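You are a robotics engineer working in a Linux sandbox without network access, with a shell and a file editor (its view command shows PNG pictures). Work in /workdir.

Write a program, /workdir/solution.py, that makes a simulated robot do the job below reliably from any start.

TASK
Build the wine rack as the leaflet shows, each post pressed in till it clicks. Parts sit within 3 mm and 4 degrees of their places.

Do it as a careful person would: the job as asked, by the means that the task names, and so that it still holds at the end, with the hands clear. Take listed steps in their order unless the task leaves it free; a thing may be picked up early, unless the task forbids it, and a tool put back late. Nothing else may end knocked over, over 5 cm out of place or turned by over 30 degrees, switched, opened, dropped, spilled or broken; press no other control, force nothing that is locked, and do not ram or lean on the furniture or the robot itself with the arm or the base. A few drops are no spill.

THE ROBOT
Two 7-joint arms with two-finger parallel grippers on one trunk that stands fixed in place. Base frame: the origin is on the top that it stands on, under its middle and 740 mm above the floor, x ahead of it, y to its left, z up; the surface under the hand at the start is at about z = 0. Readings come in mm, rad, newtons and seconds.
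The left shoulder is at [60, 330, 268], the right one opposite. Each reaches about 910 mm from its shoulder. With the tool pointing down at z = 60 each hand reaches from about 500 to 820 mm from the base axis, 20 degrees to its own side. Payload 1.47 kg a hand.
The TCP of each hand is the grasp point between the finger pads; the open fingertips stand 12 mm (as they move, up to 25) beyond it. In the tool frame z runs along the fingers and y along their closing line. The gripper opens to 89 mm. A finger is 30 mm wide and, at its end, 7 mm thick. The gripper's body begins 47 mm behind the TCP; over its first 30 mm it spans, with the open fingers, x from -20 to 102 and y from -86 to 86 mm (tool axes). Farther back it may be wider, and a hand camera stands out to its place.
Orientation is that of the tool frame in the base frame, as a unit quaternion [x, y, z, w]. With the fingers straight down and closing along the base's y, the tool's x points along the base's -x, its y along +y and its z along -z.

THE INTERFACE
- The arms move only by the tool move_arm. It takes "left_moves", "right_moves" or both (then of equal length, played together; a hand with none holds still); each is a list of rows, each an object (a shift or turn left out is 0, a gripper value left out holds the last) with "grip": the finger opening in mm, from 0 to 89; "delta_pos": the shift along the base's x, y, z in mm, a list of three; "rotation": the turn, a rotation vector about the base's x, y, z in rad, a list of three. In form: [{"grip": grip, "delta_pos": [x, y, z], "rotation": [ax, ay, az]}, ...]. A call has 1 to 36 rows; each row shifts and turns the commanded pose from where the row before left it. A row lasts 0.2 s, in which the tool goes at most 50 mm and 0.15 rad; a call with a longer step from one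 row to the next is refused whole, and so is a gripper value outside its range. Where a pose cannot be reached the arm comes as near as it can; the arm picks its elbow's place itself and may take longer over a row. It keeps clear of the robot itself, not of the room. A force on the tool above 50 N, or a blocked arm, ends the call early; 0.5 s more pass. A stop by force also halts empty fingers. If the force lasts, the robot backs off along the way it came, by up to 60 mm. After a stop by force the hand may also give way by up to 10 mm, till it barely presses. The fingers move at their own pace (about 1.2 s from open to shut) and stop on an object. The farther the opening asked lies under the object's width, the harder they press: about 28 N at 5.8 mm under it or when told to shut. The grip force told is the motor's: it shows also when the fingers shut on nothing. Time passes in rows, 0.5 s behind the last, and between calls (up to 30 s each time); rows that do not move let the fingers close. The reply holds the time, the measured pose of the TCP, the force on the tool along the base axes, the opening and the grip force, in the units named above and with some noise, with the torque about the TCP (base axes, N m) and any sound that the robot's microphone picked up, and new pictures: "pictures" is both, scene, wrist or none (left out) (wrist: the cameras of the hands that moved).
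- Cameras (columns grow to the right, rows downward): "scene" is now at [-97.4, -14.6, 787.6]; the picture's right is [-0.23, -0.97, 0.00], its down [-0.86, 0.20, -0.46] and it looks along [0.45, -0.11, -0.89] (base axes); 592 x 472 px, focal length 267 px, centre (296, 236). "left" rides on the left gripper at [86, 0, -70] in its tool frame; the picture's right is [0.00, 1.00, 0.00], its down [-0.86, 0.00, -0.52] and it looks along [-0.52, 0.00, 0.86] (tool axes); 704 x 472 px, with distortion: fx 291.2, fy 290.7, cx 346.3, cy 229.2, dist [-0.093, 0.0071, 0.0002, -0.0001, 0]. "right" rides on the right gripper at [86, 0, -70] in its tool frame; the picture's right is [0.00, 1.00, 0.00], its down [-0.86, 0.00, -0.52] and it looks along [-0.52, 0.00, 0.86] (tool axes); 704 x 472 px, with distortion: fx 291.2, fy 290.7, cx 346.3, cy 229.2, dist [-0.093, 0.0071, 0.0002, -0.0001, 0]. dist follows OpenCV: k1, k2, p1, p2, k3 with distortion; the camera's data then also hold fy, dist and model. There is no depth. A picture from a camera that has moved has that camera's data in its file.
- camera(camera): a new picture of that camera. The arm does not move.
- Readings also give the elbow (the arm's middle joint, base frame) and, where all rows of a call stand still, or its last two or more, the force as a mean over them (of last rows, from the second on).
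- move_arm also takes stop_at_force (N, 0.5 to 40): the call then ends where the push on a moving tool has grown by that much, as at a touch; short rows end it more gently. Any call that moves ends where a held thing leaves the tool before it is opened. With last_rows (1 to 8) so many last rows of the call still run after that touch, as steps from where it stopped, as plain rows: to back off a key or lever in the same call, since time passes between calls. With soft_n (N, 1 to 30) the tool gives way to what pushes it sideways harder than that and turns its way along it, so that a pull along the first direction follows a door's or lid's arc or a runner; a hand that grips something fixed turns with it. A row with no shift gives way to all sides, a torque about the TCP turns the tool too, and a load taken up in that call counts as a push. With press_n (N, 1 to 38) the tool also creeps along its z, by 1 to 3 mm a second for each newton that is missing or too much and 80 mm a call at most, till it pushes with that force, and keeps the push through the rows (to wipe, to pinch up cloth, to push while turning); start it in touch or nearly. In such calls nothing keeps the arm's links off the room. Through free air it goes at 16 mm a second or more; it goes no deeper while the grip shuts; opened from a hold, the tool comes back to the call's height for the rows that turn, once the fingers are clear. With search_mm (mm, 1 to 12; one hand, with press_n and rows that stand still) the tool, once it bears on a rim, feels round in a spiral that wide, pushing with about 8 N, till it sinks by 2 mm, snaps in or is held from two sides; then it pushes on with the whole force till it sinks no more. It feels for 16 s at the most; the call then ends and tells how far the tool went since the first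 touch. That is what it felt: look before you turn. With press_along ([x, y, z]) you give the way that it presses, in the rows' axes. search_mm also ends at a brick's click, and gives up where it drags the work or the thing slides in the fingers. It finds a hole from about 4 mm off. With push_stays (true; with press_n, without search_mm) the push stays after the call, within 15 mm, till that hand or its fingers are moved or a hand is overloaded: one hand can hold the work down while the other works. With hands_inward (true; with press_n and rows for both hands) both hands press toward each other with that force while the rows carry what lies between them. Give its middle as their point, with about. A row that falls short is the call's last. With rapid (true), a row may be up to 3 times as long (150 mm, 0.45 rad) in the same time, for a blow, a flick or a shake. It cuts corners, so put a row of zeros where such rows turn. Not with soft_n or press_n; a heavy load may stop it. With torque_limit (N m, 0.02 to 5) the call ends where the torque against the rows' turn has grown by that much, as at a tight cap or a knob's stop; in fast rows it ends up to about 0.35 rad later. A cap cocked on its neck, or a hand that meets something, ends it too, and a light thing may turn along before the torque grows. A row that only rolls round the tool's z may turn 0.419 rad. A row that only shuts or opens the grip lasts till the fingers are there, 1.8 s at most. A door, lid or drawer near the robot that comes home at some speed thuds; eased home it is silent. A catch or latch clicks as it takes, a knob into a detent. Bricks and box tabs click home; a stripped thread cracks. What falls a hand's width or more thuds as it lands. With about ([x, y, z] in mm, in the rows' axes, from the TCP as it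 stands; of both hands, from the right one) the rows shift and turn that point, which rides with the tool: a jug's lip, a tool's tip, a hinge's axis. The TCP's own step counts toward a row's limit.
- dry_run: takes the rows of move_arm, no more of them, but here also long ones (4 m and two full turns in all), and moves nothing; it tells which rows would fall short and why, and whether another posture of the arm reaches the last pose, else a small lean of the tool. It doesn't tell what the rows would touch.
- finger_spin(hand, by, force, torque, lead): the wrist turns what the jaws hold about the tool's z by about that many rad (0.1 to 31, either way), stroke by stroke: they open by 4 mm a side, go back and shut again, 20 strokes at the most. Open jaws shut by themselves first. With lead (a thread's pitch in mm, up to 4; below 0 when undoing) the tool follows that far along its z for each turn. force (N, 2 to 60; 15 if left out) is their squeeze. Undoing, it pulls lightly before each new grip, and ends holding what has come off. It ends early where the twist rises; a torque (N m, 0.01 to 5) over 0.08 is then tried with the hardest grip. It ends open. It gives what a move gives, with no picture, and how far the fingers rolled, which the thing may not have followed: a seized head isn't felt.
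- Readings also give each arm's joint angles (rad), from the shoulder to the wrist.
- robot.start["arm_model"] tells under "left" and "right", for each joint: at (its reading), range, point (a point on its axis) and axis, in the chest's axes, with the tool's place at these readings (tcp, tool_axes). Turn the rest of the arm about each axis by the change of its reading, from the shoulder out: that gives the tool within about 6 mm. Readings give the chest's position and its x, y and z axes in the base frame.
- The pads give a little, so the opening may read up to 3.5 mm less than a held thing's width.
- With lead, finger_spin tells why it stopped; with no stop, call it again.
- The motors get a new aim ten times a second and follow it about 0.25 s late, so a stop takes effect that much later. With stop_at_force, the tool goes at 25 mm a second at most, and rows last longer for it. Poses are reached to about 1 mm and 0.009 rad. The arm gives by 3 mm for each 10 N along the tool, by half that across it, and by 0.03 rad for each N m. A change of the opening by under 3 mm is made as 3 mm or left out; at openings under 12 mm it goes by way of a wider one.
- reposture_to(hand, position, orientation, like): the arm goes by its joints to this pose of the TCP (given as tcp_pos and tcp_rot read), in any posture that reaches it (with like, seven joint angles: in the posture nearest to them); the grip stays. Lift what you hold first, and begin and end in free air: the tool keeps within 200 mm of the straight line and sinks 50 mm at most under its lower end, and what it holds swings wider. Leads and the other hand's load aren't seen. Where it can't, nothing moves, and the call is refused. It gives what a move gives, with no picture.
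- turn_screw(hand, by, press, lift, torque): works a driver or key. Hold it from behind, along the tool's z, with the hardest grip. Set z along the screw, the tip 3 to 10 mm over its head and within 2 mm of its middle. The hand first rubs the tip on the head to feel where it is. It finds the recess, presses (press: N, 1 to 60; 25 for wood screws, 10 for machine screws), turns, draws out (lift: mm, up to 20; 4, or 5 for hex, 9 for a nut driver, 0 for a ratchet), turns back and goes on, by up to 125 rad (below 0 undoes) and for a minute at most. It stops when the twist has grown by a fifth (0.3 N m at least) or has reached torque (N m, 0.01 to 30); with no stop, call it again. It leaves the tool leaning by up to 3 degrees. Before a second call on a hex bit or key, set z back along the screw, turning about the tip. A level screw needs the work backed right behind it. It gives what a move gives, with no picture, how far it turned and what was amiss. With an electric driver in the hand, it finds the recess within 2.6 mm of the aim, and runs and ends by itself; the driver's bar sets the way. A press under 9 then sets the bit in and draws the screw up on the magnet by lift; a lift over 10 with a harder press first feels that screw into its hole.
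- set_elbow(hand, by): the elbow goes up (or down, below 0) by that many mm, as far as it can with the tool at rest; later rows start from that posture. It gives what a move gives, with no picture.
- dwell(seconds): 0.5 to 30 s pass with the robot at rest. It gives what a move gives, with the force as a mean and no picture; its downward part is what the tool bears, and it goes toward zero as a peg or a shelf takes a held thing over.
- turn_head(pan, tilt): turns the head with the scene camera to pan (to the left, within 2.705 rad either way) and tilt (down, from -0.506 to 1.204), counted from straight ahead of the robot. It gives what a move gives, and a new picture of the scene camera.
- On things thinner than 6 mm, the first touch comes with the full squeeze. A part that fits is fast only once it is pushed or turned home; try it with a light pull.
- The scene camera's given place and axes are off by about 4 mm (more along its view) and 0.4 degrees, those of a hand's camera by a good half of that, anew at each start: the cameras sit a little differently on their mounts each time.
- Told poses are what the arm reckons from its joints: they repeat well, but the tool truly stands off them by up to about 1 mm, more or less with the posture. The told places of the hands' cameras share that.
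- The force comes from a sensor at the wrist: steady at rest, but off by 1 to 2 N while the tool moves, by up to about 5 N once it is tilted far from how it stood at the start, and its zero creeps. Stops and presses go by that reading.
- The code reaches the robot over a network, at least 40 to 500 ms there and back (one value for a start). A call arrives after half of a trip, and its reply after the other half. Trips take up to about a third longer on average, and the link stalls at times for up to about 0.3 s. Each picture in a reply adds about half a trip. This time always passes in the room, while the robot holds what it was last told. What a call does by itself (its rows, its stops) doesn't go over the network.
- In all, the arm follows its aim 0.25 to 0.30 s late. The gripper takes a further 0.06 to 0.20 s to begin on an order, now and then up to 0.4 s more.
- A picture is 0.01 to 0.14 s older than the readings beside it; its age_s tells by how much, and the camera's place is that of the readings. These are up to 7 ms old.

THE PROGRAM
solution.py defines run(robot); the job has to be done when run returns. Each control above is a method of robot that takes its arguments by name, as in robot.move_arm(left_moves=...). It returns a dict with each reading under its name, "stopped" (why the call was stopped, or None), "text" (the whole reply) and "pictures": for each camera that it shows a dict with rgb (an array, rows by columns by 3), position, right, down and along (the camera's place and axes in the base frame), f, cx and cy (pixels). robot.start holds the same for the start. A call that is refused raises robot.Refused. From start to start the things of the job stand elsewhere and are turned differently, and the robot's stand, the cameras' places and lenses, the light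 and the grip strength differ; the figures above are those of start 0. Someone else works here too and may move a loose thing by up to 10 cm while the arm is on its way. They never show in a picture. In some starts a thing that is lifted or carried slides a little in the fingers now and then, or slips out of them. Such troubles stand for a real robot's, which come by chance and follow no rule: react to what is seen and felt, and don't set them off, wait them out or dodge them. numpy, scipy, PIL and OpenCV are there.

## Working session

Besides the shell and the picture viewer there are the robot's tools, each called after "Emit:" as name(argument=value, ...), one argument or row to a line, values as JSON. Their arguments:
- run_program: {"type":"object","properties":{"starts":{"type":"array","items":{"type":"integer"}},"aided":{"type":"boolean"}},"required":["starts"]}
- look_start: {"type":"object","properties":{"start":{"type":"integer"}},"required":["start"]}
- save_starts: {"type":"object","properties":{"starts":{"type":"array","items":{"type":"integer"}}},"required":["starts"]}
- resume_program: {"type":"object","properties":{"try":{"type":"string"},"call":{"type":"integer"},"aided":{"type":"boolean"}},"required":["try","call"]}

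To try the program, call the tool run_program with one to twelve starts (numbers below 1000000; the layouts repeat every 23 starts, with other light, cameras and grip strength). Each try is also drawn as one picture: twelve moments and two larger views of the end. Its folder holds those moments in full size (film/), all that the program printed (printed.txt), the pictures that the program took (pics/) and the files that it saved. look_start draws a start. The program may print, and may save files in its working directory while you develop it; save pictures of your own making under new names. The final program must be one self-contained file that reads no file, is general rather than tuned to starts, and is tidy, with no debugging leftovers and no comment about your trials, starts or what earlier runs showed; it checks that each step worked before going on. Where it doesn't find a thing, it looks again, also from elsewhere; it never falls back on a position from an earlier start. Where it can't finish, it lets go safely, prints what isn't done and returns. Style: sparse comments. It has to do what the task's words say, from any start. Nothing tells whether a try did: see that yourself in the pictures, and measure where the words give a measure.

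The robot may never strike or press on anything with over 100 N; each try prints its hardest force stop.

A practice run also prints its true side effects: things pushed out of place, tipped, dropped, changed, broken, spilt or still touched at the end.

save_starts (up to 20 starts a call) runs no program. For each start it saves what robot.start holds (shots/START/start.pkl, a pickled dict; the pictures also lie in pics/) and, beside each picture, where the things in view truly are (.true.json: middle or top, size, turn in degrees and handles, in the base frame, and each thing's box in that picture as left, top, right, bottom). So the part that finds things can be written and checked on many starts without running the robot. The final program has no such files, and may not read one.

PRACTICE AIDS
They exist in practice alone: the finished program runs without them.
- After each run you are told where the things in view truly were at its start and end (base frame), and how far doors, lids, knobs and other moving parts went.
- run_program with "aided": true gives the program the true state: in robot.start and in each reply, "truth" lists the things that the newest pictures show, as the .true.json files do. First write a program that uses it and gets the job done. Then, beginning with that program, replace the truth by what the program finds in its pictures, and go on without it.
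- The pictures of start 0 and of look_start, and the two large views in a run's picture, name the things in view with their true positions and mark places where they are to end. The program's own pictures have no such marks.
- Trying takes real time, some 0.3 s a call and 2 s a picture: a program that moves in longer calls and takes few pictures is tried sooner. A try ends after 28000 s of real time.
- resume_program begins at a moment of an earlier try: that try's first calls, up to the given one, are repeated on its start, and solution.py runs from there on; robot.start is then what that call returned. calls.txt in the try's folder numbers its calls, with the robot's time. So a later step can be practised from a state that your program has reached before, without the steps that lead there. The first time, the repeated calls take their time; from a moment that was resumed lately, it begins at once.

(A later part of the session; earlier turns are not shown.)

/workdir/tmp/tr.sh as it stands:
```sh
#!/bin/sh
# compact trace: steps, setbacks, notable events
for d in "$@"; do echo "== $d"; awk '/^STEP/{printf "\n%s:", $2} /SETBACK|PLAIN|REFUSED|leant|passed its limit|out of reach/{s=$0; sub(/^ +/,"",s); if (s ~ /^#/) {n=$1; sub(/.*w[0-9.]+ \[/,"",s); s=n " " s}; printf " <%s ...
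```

Emit:
run_program(
  starts=[156,192,202,211,212,213,214,215,216,217,218,219],
)

```text
start 156: the program ran to its end; ended at 755 s after 512 calls; force stops 0; side effects: none; picture: runs/037_start156/film.png
truly, at the start (base frame, mm): wine rack base middle [299.0, -133.0, 18.0], turned -178.0 degrees; neck rail middle [561.0, 232.0, 18.0], turned 68.0 degrees; bottle rail middle [289.0, -310.0, 18.0], turned 177.0 degrees; neck rail middle [306.0, 156.0, 18.0], turned -9.0 degrees; bottle rail middle [355.0, -373.0, 18.0], turned -178.0 degrees; neck rail middle [212.0, 74.0, 18.0], turned 9.0 degrees; bottle rail middle [144.0, -460.0, 18.0], turned -173.0 degrees; top bar middle [552.0, 28.0, 16.0], turned -54.0 degrees; top bar middle [229.0, -654.0, 16.0], turned 116.0 degrees; rack post middle [245.0, 235.0, 51.0], turned -90.0 degrees; rack post middle [310.0, 235.0, 51.0], turned -90.0 degrees; rack post middle [245.0, -515.0, 51.0], turned -90.0 degrees; rack post middle [310.0, -515.0, 51.0], turned -90.0 degrees; rack post middle [375.0, 235.0, 51.0], turned -90.0 degrees; rack post middle [440.0, 235.0, 51.0], turned -90.0 degrees; rack post middle [375.0, -515.0, 51.0], turned -90.0 degrees
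truly, at the end (base frame, mm): wine rack base middle [299.0, -133.0, 18.0], turned -178.0 degrees; neck rail middle [303.0, -198.0, 40.0], turned 2.0 degrees; bottle rail middle [297.0, -68.0, 142.0], turned -178.0 degrees; neck rail middle [303.0, -198.0, 142.0], turned 3.0 degrees; bottle rail middle [297.0, -68.0, 40.0], turned -178.0 degrees; neck rail middle [303.0, -198.0, 244.0], turned 3.0 degrees; bottle rail middle [297.0, -68.0, 244.0], turned 2.0 degrees; top bar middle [409.0, -128.0, 264.0], turned 3.0 degrees; top bar middle [190.0, -138.0, 264.0], turned -177.0 degrees; rack post middle [187.0, -73.0, 91.0], turned -83.0 degrees; rack post middle [193.0, -202.0, 91.0], turned -168.0 degrees; rack post middle [193.0, -203.0, 193.0], turned -14.0 degrees; rack post middle [407.0, -64.0, 193.0], turned -2.0 degrees; rack post middle [412.0, -193.0, 91.0], turned -137.0 degrees; rack post middle [407.0, -64.0, 91.0], turned -130.0 degrees; rack post middle [413.0, -193.0, 193.0], turned -25.0 degrees
The wine rack is built.

start 192: the program ran to its end; ended at 610 s after 430 calls; force stops 0; side effects: none; picture: runs/037_start192/film.png
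truly, at the start (base frame, mm): wine rack base middle [296.0, 175.0, 18.0], turned 175.0 degrees; neck rail middle [317.0, 336.0, 18.0], turned 11.0 degrees; bottle rail middle [351.0, -12.0, 18.0], turned 15.0 degrees; neck rail middle [245.0, 411.0, 18.0], turned -7.0 degrees; bottle rail middle [120.0, -83.0, 18.0], turned 73.0 degrees; neck rail middle [297.0, 472.0, 18.0], turned -1.0 degrees; bottle rail middle [354.0, -116.0, 18.0], turned 11.0 degrees; top bar middle [343.0, 595.0, 20.0], turned -90.0 degrees; top bar middle [323.0, -341.0, 16.0], turned 104.0 degrees; rack post middle [245.0, 535.0, 51.0], turned -90.0 degrees; rack post middle [310.0, 535.0, 51.0], turned -90.0 degrees; rack post middle [245.0, -215.0, 51.0], turned -90.0 degrees; rack post middle [310.0, -215.0, 51.0], turned -90.0 degrees; rack post middle [375.0, 535.0, 51.0], turned -90.0 degrees; rack post middle [440.0, 535.0, 51.0], turned -90.0 degrees; rack post middle [375.0, -215.0, 51.0], turned -90.0 degrees
truly, at the end (base frame, mm): wine rack base middle [293.0, 170.0, 18.0], turned 175.0 degrees; neck rail middle [297.0, 235.0, 40.0], turned -5.0 degrees; bottle rail middle [288.0, 105.0, 40.0], turned -5.0 degrees; neck rail middle [297.0, 235.0, 142.0], turned -5.0 degrees; bottle rail middle [287.0, 106.0, 142.0], turned 175.0 degrees; neck rail middle [297.0, 235.0, 244.0], turned -5.0 degrees; bottle rail middle [287.0, 105.0, 244.0], turned -5.0 degrees; top bar middle [401.0, 160.0, 264.0], turned 176.0 degrees; top bar middle [182.0, 180.0, 264.0], turned 176.0 degrees; rack post middle [407.0, 226.0, 91.0], turned -140.0 degrees; rack post middle [188.0, 244.0, 91.0], turned -91.0 degrees; rack post middle [397.0, 96.0, 91.0], turned -93.0 degrees; rack post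 middle [178.0, 115.0, 193.0], turned -97.0 degrees; rack post middle [178.0, 115.0, 91.0], turned 177.0 degrees; rack post middle [407.0, 226.0, 193.0], turned -133.0 degrees; rack post middle [187.0, 244.0, 193.0], turned -130.0 degrees
The wine rack is built.

start 202: the program ran to its end; ended at 809 s after 563 calls; force stops 0; side effects: none; picture: runs/037_start202/film.png
truly, at the start (base frame, mm): wine rack base middle [299.0, -133.0, 18.0], turned -178.0 degrees; neck rail middle [561.0, 232.0, 18.0], turned 68.0 degrees; bottle rail middle [289.0, -310.0, 18.0], turned 177.0 degrees; neck rail middle [306.0, 156.0, 18.0], turned -9.0 degrees; bottle rail middle [355.0, -373.0, 18.0], turned -178.0 degrees; neck rail middle [212.0, 74.0, 18.0], turned 9.0 degrees; bottle rail middle [144.0, -460.0, 18.0], turned -173.0 degrees; top bar middle [552.0, 28.0, 16.0], turned -54.0 degrees; top bar middle [229.0, -654.0, 16.0], turned 116.0 degrees; rack post middle [245.0, 235.0, 51.0], turned -90.0 degrees; rack post middle [310.0, 235.0, 51.0], turned -90.0 degrees; rack post middle [310.0, -515.0, 51.0], turned -90.0 degrees; rack post middle [375.0, 235.0, 51.0], turned -90.0 degrees; rack post middle [440.0, 235.0, 51.0], turned -90.0 degrees; rack post middle [375.0, -515.0, 51.0], turned -90.0 degrees; rack post middle [440.0, -515.0, 51.0], turned -90.0 degrees
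truly, at the end (base frame, mm): wine rack base middle [299.0, -134.0, 18.0], turned -178.0 degrees; neck rail middle [301.0, -199.0, 142.0], turned -178.0 degrees; bottle rail middle [297.0, -69.0, 40.0], turned -178.0 degrees; neck rail middle [301.0, -199.0, 40.0], turned 2.0 degrees; bottle rail middle [297.0, -69.0, 142.0], turned -178.0 degrees; neck rail middle [301.0, -200.0, 244.0], turned 2.0 degrees; bottle rail middle [297.0, -69.0, 244.0], turned 2.0 degrees; top bar middle [409.0, -131.0, 264.0], turned 2.0 degrees; top bar middle [189.0, -139.0, 264.0], turned -178.0 degrees; rack post middle [187.0, -73.0, 91.0], turned -24.0 degrees; rack post middle [407.0, -65.0, 91.0], turned 0.0 degrees; rack post middle [411.0, -195.0, 193.0], turned -29.0 degrees; rack post middle [191.0, -203.0, 91.0], turned -147.0 degrees; rack post middle [411.0, -195.0, 91.0], turned -153.0 degrees; rack post middle [187.0, -73.0, 193.0], turned 3.0 degrees; rack post middle [191.0, -203.0, 193.0], turned -56.0 degrees
The wine rack is built.

start 211: the program ran to its end; ended at 592 s after 433 calls; force stops 0; side effects: none; picture: runs/037_start211/film.png
truly, at the start (base frame, mm): wine rack base middle [338.0, 131.0, 18.0], turned -73.0 degrees; neck rail middle [290.0, 331.0, 18.0], turned 3.0 degrees; bottle rail middle [142.0, 119.0, 18.0], turned 76.0 degrees; neck rail middle [333.0, 382.0, 18.0], turned 3.0 degrees; bottle rail middle [359.0, -123.0, 18.0], turned 4.0 degrees; neck rail middle [208.0, 448.0, 18.0], turned 1.0 degrees; bottle rail middle [136.0, -151.0, 18.0], turned 95.0 degrees; top bar middle [410.0, 668.0, 16.0], turned 99.0 degrees; top bar middle [335.0, -373.0, 16.0], turned 99.0 degrees; rack post middle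 [245.0, 535.0, 51.0], turned -90.0 degrees; rack post middle [310.0, 535.0, 51.0], turned -90.0 degrees; rack post middle [245.0, -215.0, 51.0], turned -90.0 degrees; rack post middle [310.0, -215.0, 51.0], turned -90.0 degrees; rack post middle [375.0, 535.0, 51.0], turned -90.0 degrees; rack post middle [440.0, 535.0, 51.0], turned -90.0 degrees; rack post middle [375.0, -215.0, 51.0], turned -90.0 degrees
truly, at the end (base frame, mm): wine rack base middle [337.0, 131.0, 18.0], turned -73.0 degrees; neck rail middle [400.0, 149.0, 142.0], turned -73.0 degrees; bottle rail middle [275.0, 112.0, 40.0], turned 107.0 degrees; neck rail middle [400.0, 150.0, 40.0], turned -73.0 degrees; bottle rail middle [275.0, 112.0, 142.0], turned 107.0 degrees; neck rail middle [400.0, 149.0, 244.0], turned -73.0 degrees; bottle rail middle [275.0, 113.0, 244.0], turned 107.0 degrees; top bar middle [370.0, 26.0, 264.0], turned -73.0 degrees; top bar middle [306.0, 236.0, 264.0], turned -73.0 degrees; rack post middle [431.0, 44.0, 193.0], turned 102.0 degrees; rack post middle [307.0, 7.0, 193.0], turned 173.0 degrees; rack post middle [244.0, 218.0, 91.0], turned 48.0 degrees; rack post middle [368.0, 255.0, 193.0], turned -140.0 degrees; rack post middle [244.0, 218.0, 193.0], turned -146.0 degrees; rack post middle [368.0, 255.0, 91.0], turned -4.0 degrees; rack post middle [307.0, 7.0, 91.0], turned -105.0 degrees
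The wine rack is built.

start 212: the program ran to its end; ended at 724 s after 537 calls; force stops 0; side effects: none; picture: runs/037_start212/film.png
truly, at the start (base frame, mm): wine rack base middle [280.0, 85.0, 18.0], turned -69.0 degrees; neck rail middle [528.0, 151.0, 18.0], turned -57.0 degrees; bottle rail middle [262.0, -107.0, 18.0], turned -1.0 degrees; neck rail middle [357.0, 580.0, 18.0], turned 158.0 degrees; bottle rail middle [237.0, -200.0, 18.0], turned -1.0 degrees; neck rail middle [601.0, 363.0, 18.0], turned 171.0 degrees; bottle rail middle [302.0, -265.0, 18.0], turned -5.0 degrees; top bar middle [343.0, 495.0, 20.0], turned -90.0 degrees; top bar middle [269.0, -436.0, 11.0], turned -60.0 degrees; rack post middle [245.0, 435.0, 51.0], turned -90.0 degrees; rack post middle [310.0, 435.0, 51.0], turned -90.0 degrees; rack post middle [245.0, -315.0, 51.0], turned -90.0 degrees; rack post middle [310.0, -315.0, 51.0], turned -90.0 degrees; rack post middle [375.0, 435.0, 51.0], turned -90.0 degrees; rack post middle [440.0, 435.0, 51.0], turned -90.0 degrees; rack post middle [375.0, -315.0, 51.0], turned -90.0 degrees
truly, at the end (base frame, mm): wine rack base middle [280.0, 85.0, 18.0], turned -69.0 degrees; neck rail middle [341.0, 108.0, 40.0], turned -69.0 degrees; bottle rail middle [219.0, 61.0, 40.0], turned -69.0 degrees; neck rail middle [341.0, 108.0, 142.0], turned 111.0 degrees; bottle rail middle [220.0, 61.0, 142.0], turned 111.0 degrees; neck rail middle [341.0, 108.0, 244.0], turned 111.0 degrees; bottle rail middle [220.0, 61.0, 244.0], turned 111.0 degrees; top bar middle [320.0, -18.0, 264.0], turned 111.0 degrees; top bar middle [240.0, 187.0, 264.0], turned 112.0 degrees; rack post middle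 [180.0, 163.0, 193.0], turned 180.0 degrees; rack post middle [260.0, -42.0, 193.0], turned -98.0 degrees; rack post middle [179.0, 163.0, 91.0], turned -50.0 degrees; rack post middle [301.0, 211.0, 91.0], turned -19.0 degrees; rack post middle [381.0, 5.0, 193.0], turned -83.0 degrees; rack post middle [300.0, 210.0, 193.0], turned -125.0 degrees; rack post middle [259.0, -42.0, 91.0], turned -15.0 degrees
The wine rack is built.

start 213: the program ran to its end; ended at 665 s after 430 calls; force stops 0; side effects: none; picture: runs/037_start213/film.png
truly, at the start (base frame, mm): wine rack base middle [471.0, 110.0, 18.0], turned 179.0 degrees; neck rail middle [331.0, 245.0, 18.0], turned 6.0 degrees; bottle rail middle [382.0, -90.0, 18.0], turned 164.0 degrees; neck rail middle [306.0, 337.0, 18.0], turned -164.0 degrees; bottle rail middle [356.0, -176.0, 18.0], turned 178.0 degrees; neck rail middle [551.0, 350.0, 18.0], turned 62.0 degrees; bottle rail middle [314.0, -251.0, 18.0], turned -3.0 degrees; top bar middle [381.0, 575.0, 16.0], turned 107.0 degrees; top bar middle [324.0, -459.0, 18.0], turned -28.0 degrees; rack post middle [245.0, 435.0, 51.0], turned -90.0 degrees; rack post middle [310.0, 435.0, 51.0], turned -90.0 degrees; rack post middle [245.0, -315.0, 51.0], turned -90.0 degrees; rack post middle [310.0, -315.0, 51.0], turned -90.0 degrees; rack post middle [375.0, 435.0, 51.0], turned -90.0 degrees; rack post middle [440.0, 435.0, 51.0], turned -90.0 degrees; rack post middle [375.0, -315.0, 51.0], turned -90.0 degrees
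truly, at the end (base frame, mm): wine rack base middle [471.0, 110.0, 18.0], turned 179.0 degrees; neck rail middle [470.0, 45.0, 40.0], turned -1.0 degrees; bottle rail middle [472.0, 175.0, 40.0], turned 179.0 degrees; neck rail middle [470.0, 44.0, 142.0], turned 179.0 degrees; bottle rail middle [472.0, 175.0, 142.0], turned 179.0 degrees; neck rail middle [470.0, 45.0, 244.0], turned -1.0 degrees; bottle rail middle [473.0, 175.0, 244.0], turned -1.0 degrees; top bar middle [361.0, 112.0, 264.0], turned -1.0 degrees; top bar middle [581.0, 107.0, 264.0], turned -1.0 degrees; rack post middle [582.0, 173.0, 193.0], turned -129.0 degrees; rack post middle [362.0, 177.0, 193.0], turned -135.0 degrees; rack post middle [360.0, 47.0, 193.0], turned -39.0 degrees; rack post middle [582.0, 173.0, 91.0], turned -138.0 degrees; rack post middle [580.0, 42.0, 193.0], turned -148.0 degrees; rack post middle [362.0, 177.0, 91.0], turned -25.0 degrees; rack post middle [360.0, 48.0, 91.0], turned 15.0 degrees
The wine rack is built.

start 214: the program ran to its end; ended at 762 s after 472 calls; force stops 0; side effects: none; picture: runs/037_start214/film.png
truly, at the start (base frame, mm): wine rack base middle [206.0, -84.0, 18.0], turned 67.0 degrees; neck rail middle [414.0, -1.0, 18.0], turned 93.0 degrees; bottle rail middle [483.0, 37.0, 18.0], turned -81.0 degrees; neck rail middle [221.0, 174.0, 18.0], turned 180.0 degrees; bottle rail middle [340.0, -285.0, 18.0], turned -8.0 degrees; neck rail middle [471.0, 263.0, 18.0], turned 12.0 degrees; bottle rail middle [416.0, -356.0, 18.0], turned 179.0 degrees; top bar middle [401.0, 495.0, 16.0], turned 70.0 degrees; top bar middle [343.0, -475.0, 20.0], turned -90.0 degrees; rack post middle [245.0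, 335.0, 51.0], turned -90.0 degrees; rack post middle [310.0, 335.0, 51.0], turned -90.0 degrees; rack post middle [310.0, -415.0, 51.0], turned -90.0 degrees; rack post middle [375.0, 335.0, 51.0], turned -90.0 degrees; rack post middle [440.0, 335.0, 51.0], turned -90.0 degrees; rack post middle [375.0, -415.0, 51.0], turned -90.0 degrees; rack post middle [440.0, -415.0, 51.0], turned -90.0 degrees
truly, at the end (base frame, mm): wine rack base middle [206.0, -84.0, 18.0], turned 67.0 degrees; neck rail middle [265.0, -109.0, 40.0], turned 67.0 degrees; bottle rail middle [146.0, -58.0, 142.0], turned -113.0 degrees; neck rail middle [265.0, -110.0, 142.0], turned -113.0 degrees; bottle rail middle [146.0, -58.0, 40.0], turned 67.0 degrees; neck rail middle [265.0, -110.0, 244.0], turned -113.0 degrees; bottle rail middle [146.0, -58.0, 244.0], turned -113.0 degrees; top bar middle [162.0, -186.0, 264.0], turned 67.0 degrees; top bar middle [248.0, 17.0, 264.0], turned -114.0 degrees; rack post middle [308.0, -8.0, 193.0], turned -159.0 degrees; rack post middle [103.0, -159.0, 193.0], turned -81.0 degrees; rack post middle [189.0, 43.0, 193.0], turned -40.0 degrees; rack post middle [189.0, 43.0, 91.0], turned 25.0 degrees; rack post middle [222.0, -211.0, 193.0], turned -158.0 degrees; rack post middle [222.0, -211.0, 91.0], turned -154.0 degrees; rack post middle [308.0, -8.0, 91.0], turned -119.0 degrees
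The wine rack is built.

start 215: the program ran to its end; ended at 645 s after 446 calls; force stops 0; side effects: none; picture: runs/037_start215/film.png
truly, at the start (base frame, mm): wine rack base middle [296.0, 175.0, 18.0], turned 175.0 degrees; neck rail middle [317.0, 336.0, 18.0], turned 11.0 degrees; bottle rail middle [351.0, -12.0, 18.0], turned 15.0 degrees; neck rail middle [245.0, 411.0, 18.0], turned -7.0 degrees; bottle rail middle [120.0, -83.0, 18.0], turned 73.0 degrees; neck rail middle [297.0, 472.0, 18.0], turned -1.0 degrees; bottle rail middle [354.0, -116.0, 18.0], turned 11.0 degrees; top bar middle [343.0, 595.0, 20.0], turned -90.0 degrees; top bar middle [323.0, -341.0, 16.0], turned 104.0 degrees; rack post middle [245.0, 535.0, 51.0], turned -90.0 degrees; rack post middle [310.0, 535.0, 51.0], turned -90.0 degrees; rack post middle [245.0, -215.0, 51.0], turned -90.0 degrees; rack post middle [310.0, -215.0, 51.0], turned -90.0 degrees; rack post middle [375.0, 535.0, 51.0], turned -90.0 degrees; rack post middle [440.0, 535.0, 51.0], turned -90.0 degrees; rack post middle [375.0, -215.0, 51.0], turned -90.0 degrees
truly, at the end (base frame, mm): wine rack base middle [292.0, 181.0, 18.0], turned 176.0 degrees; neck rail middle [297.0, 246.0, 40.0], turned -5.0 degrees; bottle rail middle [287.0, 117.0, 40.0], turned -5.0 degrees; neck rail middle [297.0, 246.0, 142.0], turned -5.0 degrees; bottle rail middle [287.0, 117.0, 142.0], turned 175.0 degrees; neck rail middle [298.0, 247.0, 244.0], turned -4.0 degrees; bottle rail middle [287.0, 117.0, 244.0], turned -4.0 degrees; top bar middle [402.0, 173.0, 264.0], turned 175.0 degrees; top bar middle [183.0, 190.0, 264.0], turned 175.0 degrees; rack post middle [397.0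, 108.0, 91.0], turned 169.0 degrees; rack post middle [187.0, 255.0, 91.0], turned -101.0 degrees; rack post middle [407.0, 238.0, 91.0], turned -41.0 degrees; rack post middle [178.0, 125.0, 193.0], turned -79.0 degrees; rack post middle [177.0, 125.0, 91.0], turned -174.0 degrees; rack post middle [407.0, 238.0, 193.0], turned -112.0 degrees; rack post middle [188.0, 255.0, 193.0], turned -156.0 degrees
The wine rack is built.

start 216: the program ran to its end; ended at 783 s after 497 calls; force stops 0; side effects: none; picture: runs/037_start216/film.png
truly, at the start (base frame, mm): wine rack base middle [257.0, -35.0, 18.0], turned -134.0 degrees; neck rail middle [267.0, 163.0, 18.0], turned -5.0 degrees; bottle rail middle [305.0, -238.0, 18.0], turned -4.0 degrees; neck rail middle [350.0, 212.0, 18.0], turned 0.0 degrees; bottle rail middle [353.0, -305.0, 18.0], turned 0.0 degrees; neck rail middle [315.0, 262.0, 18.0], turned -3.0 degrees; bottle rail middle [389.0, -361.0, 18.0], turned 0.0 degrees; top bar middle [602.0, 269.0, 16.0], turned 30.0 degrees; top bar middle [371.0, -581.0, 16.0], turned -50.0 degrees; rack post middle [245.0, 335.0, 51.0], turned -90.0 degrees; rack post middle [310.0, 335.0, 51.0], turned -90.0 degrees; rack post middle [310.0, -415.0, 51.0], turned -90.0 degrees; rack post middle [375.0, 335.0, 51.0], turned -90.0 degrees; rack post middle [440.0, 335.0, 51.0], turned -90.0 degrees; rack post middle [375.0, -415.0, 51.0], turned -90.0 degrees; rack post middle [440.0, -415.0, 51.0], turned -90.0 degrees
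truly, at the end (base frame, mm): wine rack base middle [257.0, -35.0, 18.0], turned -134.0 degrees; neck rail middle [303.0, -81.0, 40.0], turned -134.0 degrees; bottle rail middle [210.0, 9.0, 142.0], turned 46.0 degrees; neck rail middle [303.0, -81.0, 142.0], turned 46.0 degrees; bottle rail middle [210.0, 9.0, 40.0], turned 46.0 degrees; neck rail middle [302.0, -81.0, 244.0], turned 46.0 degrees; bottle rail middle [209.0, 9.0, 244.0], turned 46.0 degrees; top bar middle [179.0, -115.0, 264.0], turned -134.0 degrees; top bar middle [332.0, 43.0, 264.0], turned -134.0 degrees; rack post middle [380.0, -2.0, 193.0], turned -123.0 degrees; rack post middle [226.0, -160.0, 193.0], turned 150.0 degrees; rack post middle [286.0, 88.0, 193.0], turned -14.0 degrees; rack post middle [380.0, -2.0, 91.0], turned -27.0 degrees; rack post middle [287.0, 88.0, 91.0], turned -138.0 degrees; rack post middle [133.0, -70.0, 193.0], turned -165.0 degrees; rack post middle [134.0, -70.0, 91.0], turned 4.0 degrees
The wine rack is built.

start 217: the program ran to its end; ended at 641 s after 435 calls; force stops 0; side effects: none; picture: runs/037_start217/film.png
truly, at the start (base frame, mm): wine rack base middle [389.0, 255.0, 18.0], turned -3.0 degrees; neck rail middle [436.0, 404.0, 18.0], turned -177.0 degrees; bottle rail middle [319.0, -94.0, 18.0], turned -4.0 degrees; neck rail middle [190.0, 85.0, 18.0], turned 91.0 degrees; bottle rail middle [300.0, -142.0, 18.0], turned 0.0 degrees; bottle rail middle [319.0, -197.0, 18.0], turned 1.0 degrees; top bar middle [322.0, 629.0, 18.0], turned -27.0 degrees; top bar middle [292.0, -325.0, 20.0], turned -90.0 degrees; rack post middle [195.0, 485.0, 51.0], turned -90.0 degrees; rack post middle [260.0,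 485.0, 51.0], turned -90.0 degrees; rack post middle [195.0, -265.0, 51.0], turned -90.0 degrees; rack post middle [260.0, -265.0, 51.0], turned -90.0 degrees; rack post middle [325.0, 485.0, 51.0], turned -90.0 degrees; rack post middle [390.0, 485.0, 51.0], turned -90.0 degrees; rack post middle [325.0, -265.0, 51.0], turned -90.0 degrees; rack post middle [390.0, -265.0, 51.0], turned -90.0 degrees
truly, at the end (base frame, mm): wine rack base middle [389.0, 255.0, 18.0], turned -3.0 degrees; neck rail middle [393.0, 320.0, 142.0], turned 177.0 degrees; bottle rail middle [386.0, 190.0, 142.0], turned -3.0 degrees; neck rail middle [393.0, 320.0, 40.0], turned 177.0 degrees; bottle rail middle [385.0, 190.0, 40.0], turned -3.0 degrees; neck rail middle [393.0, 320.0, 244.0], turned 177.0 degrees; bottle rail middle [386.0, 190.0, 244.0], turned -3.0 degrees; top bar middle [499.0, 249.0, 264.0], turned -3.0 degrees; top bar middle [279.0, 260.0, 264.0], turned -3.0 degrees; rack post middle [276.0, 196.0, 193.0], turned -157.0 degrees; rack post middle [496.0, 184.0, 193.0], turned 154.0 degrees; rack post middle [283.0, 325.0, 193.0], turned -84.0 degrees; rack post middle [495.0, 184.0, 91.0], turned -29.0 degrees; rack post middle [276.0, 196.0, 91.0], turned -150.0 degrees; rack post middle [503.0, 314.0, 193.0], turned -137.0 degrees; rack post middle [503.0, 314.0, 91.0], turned -64.0 degrees
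The wine rack is built.

start 218: the program ran to its end; ended at 705 s after 446 calls; force stops 0; side effects: none; picture: runs/037_start218/film.png
truly, at the start (base frame, mm): wine rack base middle [405.0, 136.0, 18.0], turned 92.0 degrees; neck rail middle [292.0, 316.0, 18.0], turned -176.0 degrees; bottle rail middle [248.0, 13.0, 18.0], turned -91.0 degrees; neck rail middle [288.0, 397.0, 18.0], turned -9.0 degrees; bottle rail middle [134.0, -99.0, 18.0], turned 110.0 degrees; neck rail middle [315.0, 466.0, 18.0], turned -2.0 degrees; bottle rail middle [502.0, -281.0, 18.0], turned -85.0 degrees; top bar middle [354.0, 693.0, 16.0], turned 91.0 degrees; top bar middle [306.0, -364.0, 16.0], turned 100.0 degrees; rack post middle [245.0, 535.0, 51.0], turned -90.0 degrees; rack post middle [310.0, 535.0, 51.0], turned -90.0 degrees; rack post middle [245.0, -215.0, 51.0], turned -90.0 degrees; rack post middle [310.0, -215.0, 51.0], turned -90.0 degrees; rack post middle [375.0, 535.0, 51.0], turned -90.0 degrees; rack post middle [440.0, 535.0, 51.0], turned -90.0 degrees; rack post middle [375.0, -215.0, 51.0], turned -90.0 degrees
truly, at the end (base frame, mm): wine rack base middle [405.0, 137.0, 18.0], turned 92.0 degrees; neck rail middle [470.0, 139.0, 40.0], turned 92.0 degrees; bottle rail middle [340.0, 134.0, 40.0], turned -88.0 degrees; neck rail middle [470.0, 139.0, 142.0], turned -88.0 degrees; bottle rail middle [340.0, 134.0, 142.0], turned -88.0 degrees; neck rail middle [470.0, 138.0, 244.0], turned -88.0 degrees; bottle rail middle [339.0, 133.0, 244.0], turned -88.0 degrees; top bar middle [409.0, 26.0, 264.0], turned 92.0 degrees; top bar middle [400.0, 246.0, 264.0], turned -88.0 degrees; rack post middle [466.0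, 249.0, 91.0], turned 157.0 degrees; rack post middle [336.0, 244.0, 91.0], turned -165.0 degrees; rack post middle [344.0, 24.0, 91.0], turned -16.0 degrees; rack post middle [336.0, 244.0, 193.0], turned -32.0 degrees; rack post middle [474.0, 29.0, 193.0], turned -164.0 degrees; rack post middle [344.0, 24.0, 193.0], turned -166.0 degrees; rack post middle [466.0, 249.0, 193.0], turned -54.0 degrees
The wine rack is built.

start 219: the program ran to its end; ended at 1205 s after 706 calls; force stops 0; side effects: none; picture: runs/037_start219/film.png
truly, at the start (base frame, mm): wine rack base middle [462.0, 7.0, 18.0], turned 2.0 degrees; neck rail middle [442.0, 143.0, 18.0], turned 175.0 degrees; bottle rail middle [365.0, -201.0, 18.0], turned -19.0 degrees; neck rail middle [486.0, 205.0, 18.0], turned -173.0 degrees; bottle rail middle [386.0, -329.0, 18.0], turned -8.0 degrees; neck rail middle [390.0, 275.0, 18.0], turned -178.0 degrees; bottle rail middle [176.0, -125.0, 18.0], turned 106.0 degrees; top bar middle [141.0, 55.0, 16.0], turned -68.0 degrees; top bar middle [144.0, -484.0, 16.0], turned 165.0 degrees; rack post middle [245.0, 335.0, 51.0], turned -90.0 degrees; rack post middle [310.0, 335.0, 51.0], turned -90.0 degrees; rack post middle [245.0, -415.0, 51.0], turned -90.0 degrees; rack post middle [310.0, -415.0, 51.0], turned -90.0 degrees; rack post middle [375.0, 335.0, 51.0], turned -90.0 degrees; rack post middle [440.0, 335.0, 51.0], turned -90.0 degrees; rack post middle [375.0, -415.0, 51.0], turned -90.0 degrees
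truly, at the end (base frame, mm): wine rack base middle [461.0, 4.0, 18.0], turned 1.0 degrees; neck rail middle [462.0, -61.0, 40.0], turned -179.0 degrees; bottle rail middle [460.0, 69.0, 40.0], turned 1.0 degrees; neck rail middle [462.0, -61.0, 142.0], turned -179.0 degrees; bottle rail middle [460.0, 69.0, 142.0], turned 1.0 degrees; neck rail middle [462.0, -61.0, 244.0], turned -179.0 degrees; bottle rail middle [460.0, 69.0, 244.0], turned -179.0 degrees; top bar middle [351.0, 3.0, 264.0], turned 0.0 degrees; top bar middle [571.0, 6.0, 264.0], turned 1.0 degrees; rack post middle [350.0, 67.0, 193.0], turned -90.0 degrees; rack post middle [352.0, -62.0, 91.0], turned 163.0 degrees; rack post middle [350.0, 67.0, 91.0], turned -151.0 degrees; rack post middle [352.0, -62.0, 193.0], turned -33.0 degrees
The wine rack is built.
```

```bash
cd /workdir; sh tmp/tr.sh $(cd runs; ls -d 037_*) | sed -E 's/ \| [0-9]+: [lr]( thumb)*//g; s/ search//g; s/<REFUSED[^>]*>/R/g' | cut -c1-700
```

```text
== 037_start156
 thumb thumb <PLAIN neck rail> rack(-1,2,0.4°)
== 037_start192
 rack(-4,-5,0.2°)
== 037_start202
 <SETBACK a bottle rail is not where it was> thumb thumb <PLAIN neck rail> <SETBACK a neck rail is not where it was> rack(4,0,0.2°) rack(1,2,0.2°) R
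== 037_start211

== 037_start212
 <PLAIN neck rail>
== 037_start213

== 037_start214
 <SETBACK a bottle rail is not where it was>
== 037_start215
 <SETBACK a neck rail is not where it was> rack(-5,6,0.2°) thumb thumb
== 037_start216
 <SETBACK the top bar slipped out of the left hand> thumb thumb
== 037_start217

== 037_start218
 R R rack(0,-3,-0.1°)
== 037_start219
 rack(-2,-4,-1.3°) <PLAIN bottle rail> <SETBACK the bottle rail slipped out of the right hand> <SETBACK the top bar slipped out of the left hand> <SETBACK the fingers missed the top bar> <SETBACK a top bar is not where it was> <SETBACK the top bar slipped out of the right hand>
```

View /workdir/runs/037_start219/film.png

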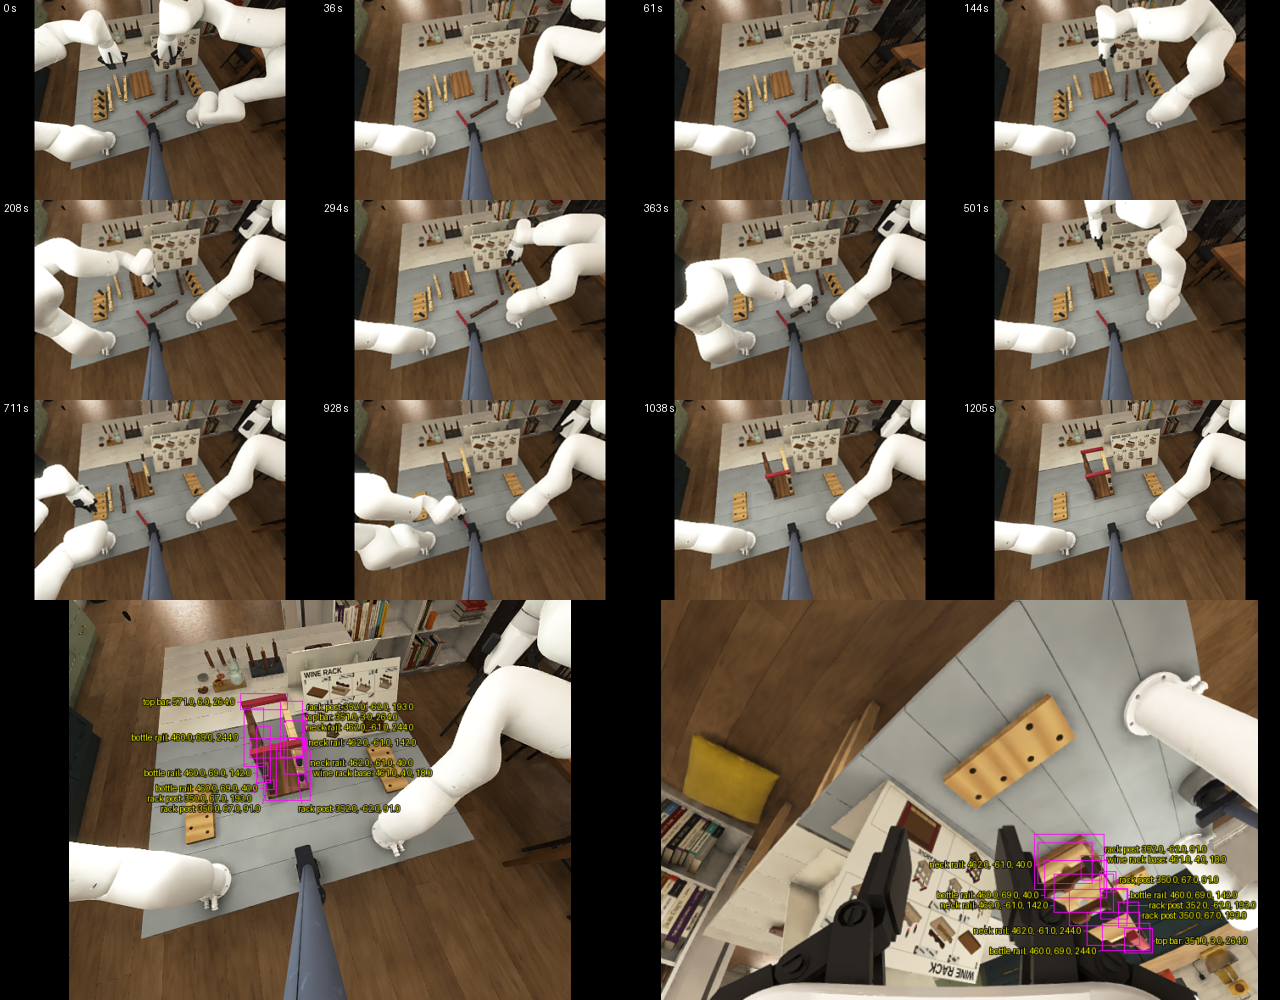

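```bash
cd /workdir && ls runs/037_start219 && grep -n -E "STEP|SETBACK|pick|drag|SLID|in hand" runs/037_start219/trace.txt | tail -45 | cut -c1-220
```

```text
calls.txt
film
film.png
pics
printed.txt
shots.pkl
solution.py
trace.txt
648:STEP 12 post call 440
649:  pick right [ 245.73 -414.97   50.99  169.93    0.     -0.  ] grasp [  0.   0.  20.   0. -15.   0.] 44.0 1.44
665:    in hand [-0.36  0.53 -0.2   0.02  0.05 -0.03] 0.75 [-0.76  0.54 -0.32  0.02  0.95 -0.05] 0.79 88.0
670:    in hand [ 0.95  0.64  0.04 -0.03  0.01  0.05] 0.71 [-0.69  0.64  1.72 -0.03  1.17  0.12] 0.79 87.0
674:    in hand [ 0.9   0.59  0.02 -0.    0.02  0.  ] 0.68 [-1.29  0.66  2.14 -0.03  1.74  0.11] 0.8 87.0
675:    SLID
687:STEP 13 neck rail call 465
688:  pick right [389.11 274.94  18.01   1.58  -0.     0.  ] grasp [-25.   0.  13.   0.  -0.   0.] 35.0 2.69
701:    in hand [ 0.29  0.7  -0.18 -0.    0.1   0.02] 0.75 [ 0.46  0.7  -0.35 -0.    0.2   0.14] 0.78 97.0
704:    in hand [ 0.37  0.69 -0.23  0.02  0.12  0.02] 0.78 [ 0.46  0.69 -0.37  0.02  0.19  0.13] 0.8 98.0
709:    in hand [ 0.37  0.7  -0.24  0.02  0.12  0.02] 0.79 [ 0.45  0.7  -0.38  0.02  0.22  0.12] 0.81 98.0
720:STEP 14 bottle rail call 486
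721:  pick left [356.92 180.13  17.39 179.81   0.41   0.05] grasp [25.  0. 13.  0. -0.  0.] 44.0 2.07
733:    in hand [ 0.15  0.61 -0.02  0.18  0.01  0.  ] 0.88 [0.14 0.6  0.01 0.2  0.06 0.03] 0.89 64.0
736:    in hand [ 0.19  0.6  -0.03  0.19  0.01  0.  ] 0.88 [ 0.27  0.58 -0.09  0.22  0.11  0.03] 0.88 64.0
741:    in hand [ 0.15  0.61 -0.02  0.17  0.01  0.  ] 0.88 [ 0.18  0.6  -0.01  0.19  0.12  0.03] 0.88 64.0
752:STEP 15 top bar call 508
753:  pick left [141.47  54.91  15.55  22.24  -0.69   0.37] grasp [ 0.  0. 20.  0. -0.  0.] 44.0 1.45
767:SETBACK the top bar slipped out of the left hand
780:STEP 15 top bar call 530
781:  pick left [196.44  38.51  82.51  84.09  56.29  54.56] grasp [-45.     0.    23.28   0.   -45.     0.  ] 44.0 3.61
798:SETBACK the fingers missed the top bar
811:STEP 15 top bar call 553
812:  pick left [140.94  54.6   12.54  22.49  -0.24  -3.85] grasp [-25.   0.  20.   0.  -0.   0.] 44.0 3.02
826:    in hand [-0.47  0.09 -0.02  0.09 -0.01 -0.  ] 0.54 [ 0.53  0.66 -3.55  0.04 -1.12  0.1 ] 0.83 61.0
827:    SLID
831:    in hand [-0.64  0.12 -0.04 -0.19  0.04  0.01] 0.67 [-1.45 -0.02  2.68  0.04  4.88 -0.02] 0.78 68.0
832:    SLID
838:    in hand [ 0.12 -0.02  0.   -0.01 -0.01 -0.  ] 0.81 [ 0.2  -0.03 -0.13 -0.03 -0.52  0.  ] 0.79 66.0
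876:STEP 16 top bar call 593
877:  pick right [ 143.51 -484.28   15.28   75.06    0.14 -178.95] grasp [ 45.    -0.   -18.03   0.   -15.   180.  ] 44.0 2.99
888:SETBACK a top bar is not where it was
901:STEP 16 top bar call 611
902:  pick right [  88.2  -527.73   16.14   75.5     0.07 -179.35] grasp [ 25.    -0.   -18.03   0.   -15.   180.  ] 44.0 2.37
916:    in hand [-0.01  0.66  0.1   0.07  0.01 -0.01] 0.85 [ 0.08  0.63  0.59  0.08 -0.61 -0.04] 0.87 134.0
918:SETBACK the top bar slipped out of the right hand
1004:STEP 16 top bar call 646
1005:  pick right [ 128.61 -506.88   10.53   70.16   -0.37   90.26] grasp [ 25.   -23.03   7.    15.     0.    90.  ] 40.0 2.77
1019:    in hand [ 0.24  0.7  -0.01  0.05  0.03  0.  ] 0.8 [-0.53  0.72 -0.54  0.09  1.11  0.05] 0.83 95.0
1024:    in hand [ 0.36  0.66  0.06  0.14 -0.01 -0.01] 0.69 [ 0.57  0.6   2.1   0.16 -0.53  0.04] 0.78 95.0
1025:    SLID
1037:    in hand [ 0.93  0.82  0.18 -0.04  0.05  0.02] 0.65 [-0.32  0.74  1.67  0.16 -0.23  0.13] 0.89 68.0
1038:    SLID
1043:    in hand [-0.44  0.08 -0.08 -0.07 -0.02  0.  ] 0.89 [-0.02  0.08 -0.48 -0.05 -0.05  0.01] 0.9 68.0
1049:    in hand [-0.44  0.04 -0.06 -0.06 -0.01  0.  ] 0.88 [-0.14  0.07 -0.39 -0.06 -0.01  0.01] 0.89 68.0
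```

```bash
cd /workdir && sed -n 752,830p runs/037_start219/trace.txt | cut -c1-240; cat tmp/vs.py | head -40
```

```text
STEP 15 top bar call 508
  pick left [141.47  54.91  15.55  22.24  -0.69   0.37] grasp [ 0.  0. 20.  0. -0.  0.] 44.0 1.45
   #509 t=841/1266 left 1 rows [0 0 0] 44.0  -> [433.1, 69.1, 345.9] F[0.2, 0.5, -0.6] w43.7 
   #510 t=842/1267 left rep dq 0.02  -> [432.7, 68.7, 426.7] F[0.1, 0.3, -0.9] w43.7 
   #511 t=845/1268 left rep dq 0.01  -> [141.6, 53.8, 144.7] F[0.4, 0.3, -0.8] w43.7 
   #512 t=846/1269 left 1 rows [-0.   0.1  0.3]   -> [141.7, 53.8, 145.7] F[0.3, 0.5, -0.8] w43.7 
      red 0 0.0 [0.]
    confirm top bar [141.23  54.31  15.56  22.37  -0.63   0.38] [-0.24 -0.61  0.02] 0.98 0.98 83.0
   #514 t=848/1271 left 4 rows [ -0.4  -0.1 -79.8]   -> [141.5, 53.9, 66.0] F[0.4, 0.4, -0.6] w43.7 
      red 0 0.0 [0.]
    confirm top bar [141.18  54.29  15.45  22.42  -0.43   0.36] [-0.04 -0.01 -0.11] 0.91 0.91 88.0
   #516 t=850/1273 left 4 rows [ -0.1   0.2 -30.4]  {'stop_at_force': 6} -> [141.0, 54.1, 36.2] F[0.2, 0.4, -0.9] w43.7 
   #517 t=852/1274 left 1 rows [0 0 0] 0.0  -> [140.9, 54.2, 36.0] F[0.2, 0.3, -0.9] w22.1 
   #518 t=853/1276 left 3 rows [ 0.1 -0.1 19.9]   -> [141.1, 54.6, 55.9] F[0.5, 0.2, -0.6] w22.1 
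   #519 t=854/1276 left 4 rows [ 0.2 -0.6 89.9]   -> [141.2, 53.6, 61.0] F[0.5, 0.3, -0.7] w0.0 ['stopped in row 1 (left hand): the held thing left the tool; the commanded pose is now the measured one']
SETBACK the top bar slipped out of the left hand
   #520 t=855/1278 left 4 rows [ 0.2 -0.4 80. ]   -> [141.4, 53.1, 141.4] F[0.7, 0.4, -0.7] w0.0 
   #521 t=857/1279 left 1 rows [0 0 0] 89.0  -> [141.3, 53.0, 141.1] F[0.6, 0.4, -0.8] w88.4 
   #522 t=860/1281 left rep dq 0.02  -> [270.4, -30.8, 279.6] F[0.5, 0.2, -0.9] w88.4 
   #523 t=863/1283 left rep dq 0.04  -> [421.6, -12.6, 391.8] F[0.5, 0.2, -0.7] w88.4 
   #525 t=866/1285 left rep dq 0.02  -> [444.3, -35.0, 391.6] F[0.6, 0.4, -1.1] w88.4 
   #527 t=868/1288 left rep dq 0.04  -> [498.8, -12.4, 391.5] F[0.4, 0.2, -0.9] w88.4 
   #529 t=872/1290 left rep dq 0.03  -> [475.7, 41.1, 392.0] F[0.6, 0.3, -0.9] w88.4 
    rack [-0.47  0.02 -0.89] -0.01 0.8 4429.5
      red -16 70.3 [88.5]
      red -32 97.6 [115.5]
      red 6 61.3 [65.5]
   identify top bar [222.46  47.05  99.21  86.24  51.04  12.62] [196.44  38.51  82.51  84.09  56.29  54.56] [0.14 0.1  0.09 0.13 0.27 0.28 0.25 0.28 0.23 0.3  0.24 0.27] [0.54 0.27 0.45] 4 0.75
STEP 15 top bar call 530
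  pick left [196.44  38.51  82.51  84.09  56.29  54.56] grasp [-45.     0.    23.28   0.   -45.     0.  ] 44.0 3.61
   #531 t=881/1303 left 1 rows [0 0 0] 44.0  -> [475.7, 41.0, 392.0] F[0.6, 0.4, -0.9] w44.3 
   #532 t=884/1306 left rep dq 0.12  -> [360.8, -0.2, 334.7] F[0.6, 0.2, -0.7] w44.3 
   #533 t=886/1307 left rep dq 0.20  -> [241.8, -18.3, 305.2] F[0.6, 0.3, -0.8] w44.3 
   #534 t=888/1308 left rep dq 0.05  -> [242.2, -18.2, 225.1] F[1.0, 0.4, -1.0] w44.3 
   #535 t=889/1309 left 1 rows [-0.   0.1  0.1]   -> [242.0, -18.1, 225.4] F[0.6, 0.5, -0.9] w44.3 
      red 6 1.8 [2.]
      red -6 2.3 [6.]
    confirm top bar [194.35  43.26  72.42  80.87  54.96  46.5 ] [ -2.09   4.76 -10.09] 0.65 0.65 121.0
   #537 t=890/1310 left 2 rows [-12.8  16.7 -36.5]   -> [229.7, -1.7, 188.9] F[0.5, 0.7, -0.9] w44.3 
      red 2 4.1 [6.]
      red -90 38.5 [61.5]
    confirm top bar [193.89  42.44  72.4   80.58  54.25  47.08] [-0.46 -0.82 -0.02] 0.58 0.58 121.0
   #539 t=892/1312 left 1 rows [-0.6 -1.6 -0.3]   -> [228.6, -2.7, 189.1] F[0.5, 0.9, -1.1] w44.3 
   #540 t=895/1314 left 8 rows [-20.3  29.4 -70.6]  {'stop_at_force': 6} -> [208.4, 26.5, 118.4] F[0.9, 0.6, -1.0] w44.3 
   #541 t=897/1315 left 1 rows [0 0 0] 0.0  -> [208.8, 26.4, 118.2] F[0.7, 0.5, -1.2] w0.0 
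   #542 t=899/1316 left 1 rows [0 0 0] 44.0  -> [208.8, 26.4, 118.1] F[0.6, 0.4, -1.3] w44.3 
SETBACK the fingers missed the top bar
   #543 t=900/1317 left 4 rows [ 22.2 -26.5  72.1]   -> [231.2, 0.1, 190.3] F[0.5, 0.5, -1.2] w44.3 
   #544 t=902/1318 left 1 rows [0 0 0] 89.0  -> [231.4, 0.1, 190.5] F[0.5, 0.4, -1.3] w88.8 
   #545 t=904/1319 left rep dq 0.01  -> [156.0, 57.8, 392.4] F[0.4, 0.3, -0.8] w88.8 
   #547 t=907/1322 left rep dq 0.04  -> [253.4, 62.9, 369.0] F[0.4, 0.4, -0.6] w88.8 
   #548 t=908/1323 left rep dq 0.00  -> [177.0, 4.0, 391.9] F[0.6, 0.4, -0.7] w88.8 
   #550 t=911/1326 left rep dq 0.04  -> [232.6, 26.6, 391.6] F[0.6, 0.2, -0.4] w88.8 
   #552 t=914/1329 left rep dq 0.07  -> [210.0, 80.2, 391.8] F[0.5, 0.4, -0.9] w88.8 
    rack [0.07 0.05 0.05] 0.0 0.79 3918.5
      red 0 2.0 [2.]
      red 0 2.0 [2.]
      red 0 2.0 [2.]
   identify top bar [141.01  55.37  19.35  22.39   5.54   0.08] [140.94  54.6   12.54  22.49  -0.24  -3.85] [0.78 0.54 0.48 0.54 0.95 0.94 0.46 0.5  0.59 0.56 0.54 0.94] [0.95 0.95 0.94] 4 0.99
STEP 15 top bar call 553
  pick left [140.94  54.6   12.54  22.49  -0.24  -3.85] grasp [-25.   0.  20.   0.  -0.   0.] 44.0 3.02
   #554 t=919/1336 left 1 rows [0 0 0] 44.0  -> [210.1, 80.1, 391.6] F[0.5, 0.2, -1.1] w43.7 
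   #555 t=921/1337 left rep dq 0.04  -> [160.8, 71.8, 143.0] F[0.6, 0.4, -1.2] w43.7 
   #556 t=922/1337 left 1 rows [-0.1  0.1 -0.2]   -> [160.8, 71.9, 142.9] F[0.7, 0.5, -1.1] w43.7 
      red -2 0.1 [1.5]
    confirm top bar [140.77  53.77  12.62  22.45   0.4   -3.85] [-0.18 -0.83  0.08] 0.89 0.89 99.0
   #558 t=924/1339 left 4 rows [  2.   -5.5 -78.4]   -> [162.1, 66.9, 63.7] F[0.8, 0.4, -0.7] w43.7 
      red 0 0.0 [0.]
    confirm top bar [140.25  53.27  12.79  22.51   0.78  -3.79] [-0.51 -0.5   0.16] 0.87 0.87 99.0
   #560 t=926/1341 left 4 rows [  0.5  -2.5 -31.6]  {'stop_at_force': 6} -> [162.7, 64.2, 32.2] F[0.6, 0.3, -0.8] w43.7 
   #561 t=928/1342 left 1 rows [0 0 0] 0.0  -> [162.8, 64.1, 32.5] F[1.2, -0.1, -0.5] w22.1 
   #562 t=929/1344 left 3 rows [-0.4  1.2 20. ]   -> [162.8, 65.0, 52.6] F[0.6, 0.2, -1.5] w22.1 
   #563 t=931/1346 left 4 rows [-2.3  5.7 89.8]   -> [160.5, 71.0, 142.2] F[0.8, 0.4, -1.4] w22.1 
      red 2 0.1 [1.]
    in hand [-0.47  0.09 -0.02  0.09 -0.01 -0.  ] 0.54 [ 0.53  0.66 -3.55  0.04 -1.12  0.1 ] 0.83 61.0
    SLID
   #565 t=933/1349 left rep dq 0.01  -> [349.9, 26.3, 390.4] F[0.7, 0.1, -1.4] w22.1 
   #566 t=935/1351 left 3 rows [  0.1   0.1 -50. ]   -> [349.7, 26.2, 340.9] F[0.5, 0.2, -1.3] w22.1 
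      red 0 0.0 [0.]
from dv import *
def shotview(run,n):
    S=shots(run); s=min(S,key=lambda s:abs(s['n']-n)); v=mkview(s,{}); v.lens.error=s['error']; return v,s
if __name__=='__main__':
    run=sys.argv[1]; ims=[]; k=float(os.environ.get('K',1))
    for n in sys.argv[2:]:
        v,s=shotview(run,int(n)); P=[Part(k_,p) for k_,p,h in s['parts']]; print(s['n'],s['path'],show(s['pose']))
        im=draw(v,P,k=2,rot=False) if not os.environ.get('RAW') else cv2.resize(np.array(Image.open(s['path']).convert('RGB')),None,fx=2,fy=2,interpolation=cv2.INTER_CUBIC)
        ims.append(cv2.resize(im,None,fx=k/2,fy=k/2,interpolation=cv2.INTER_AREA))
    save(ims,2 if k<=1.2 else 1)
```

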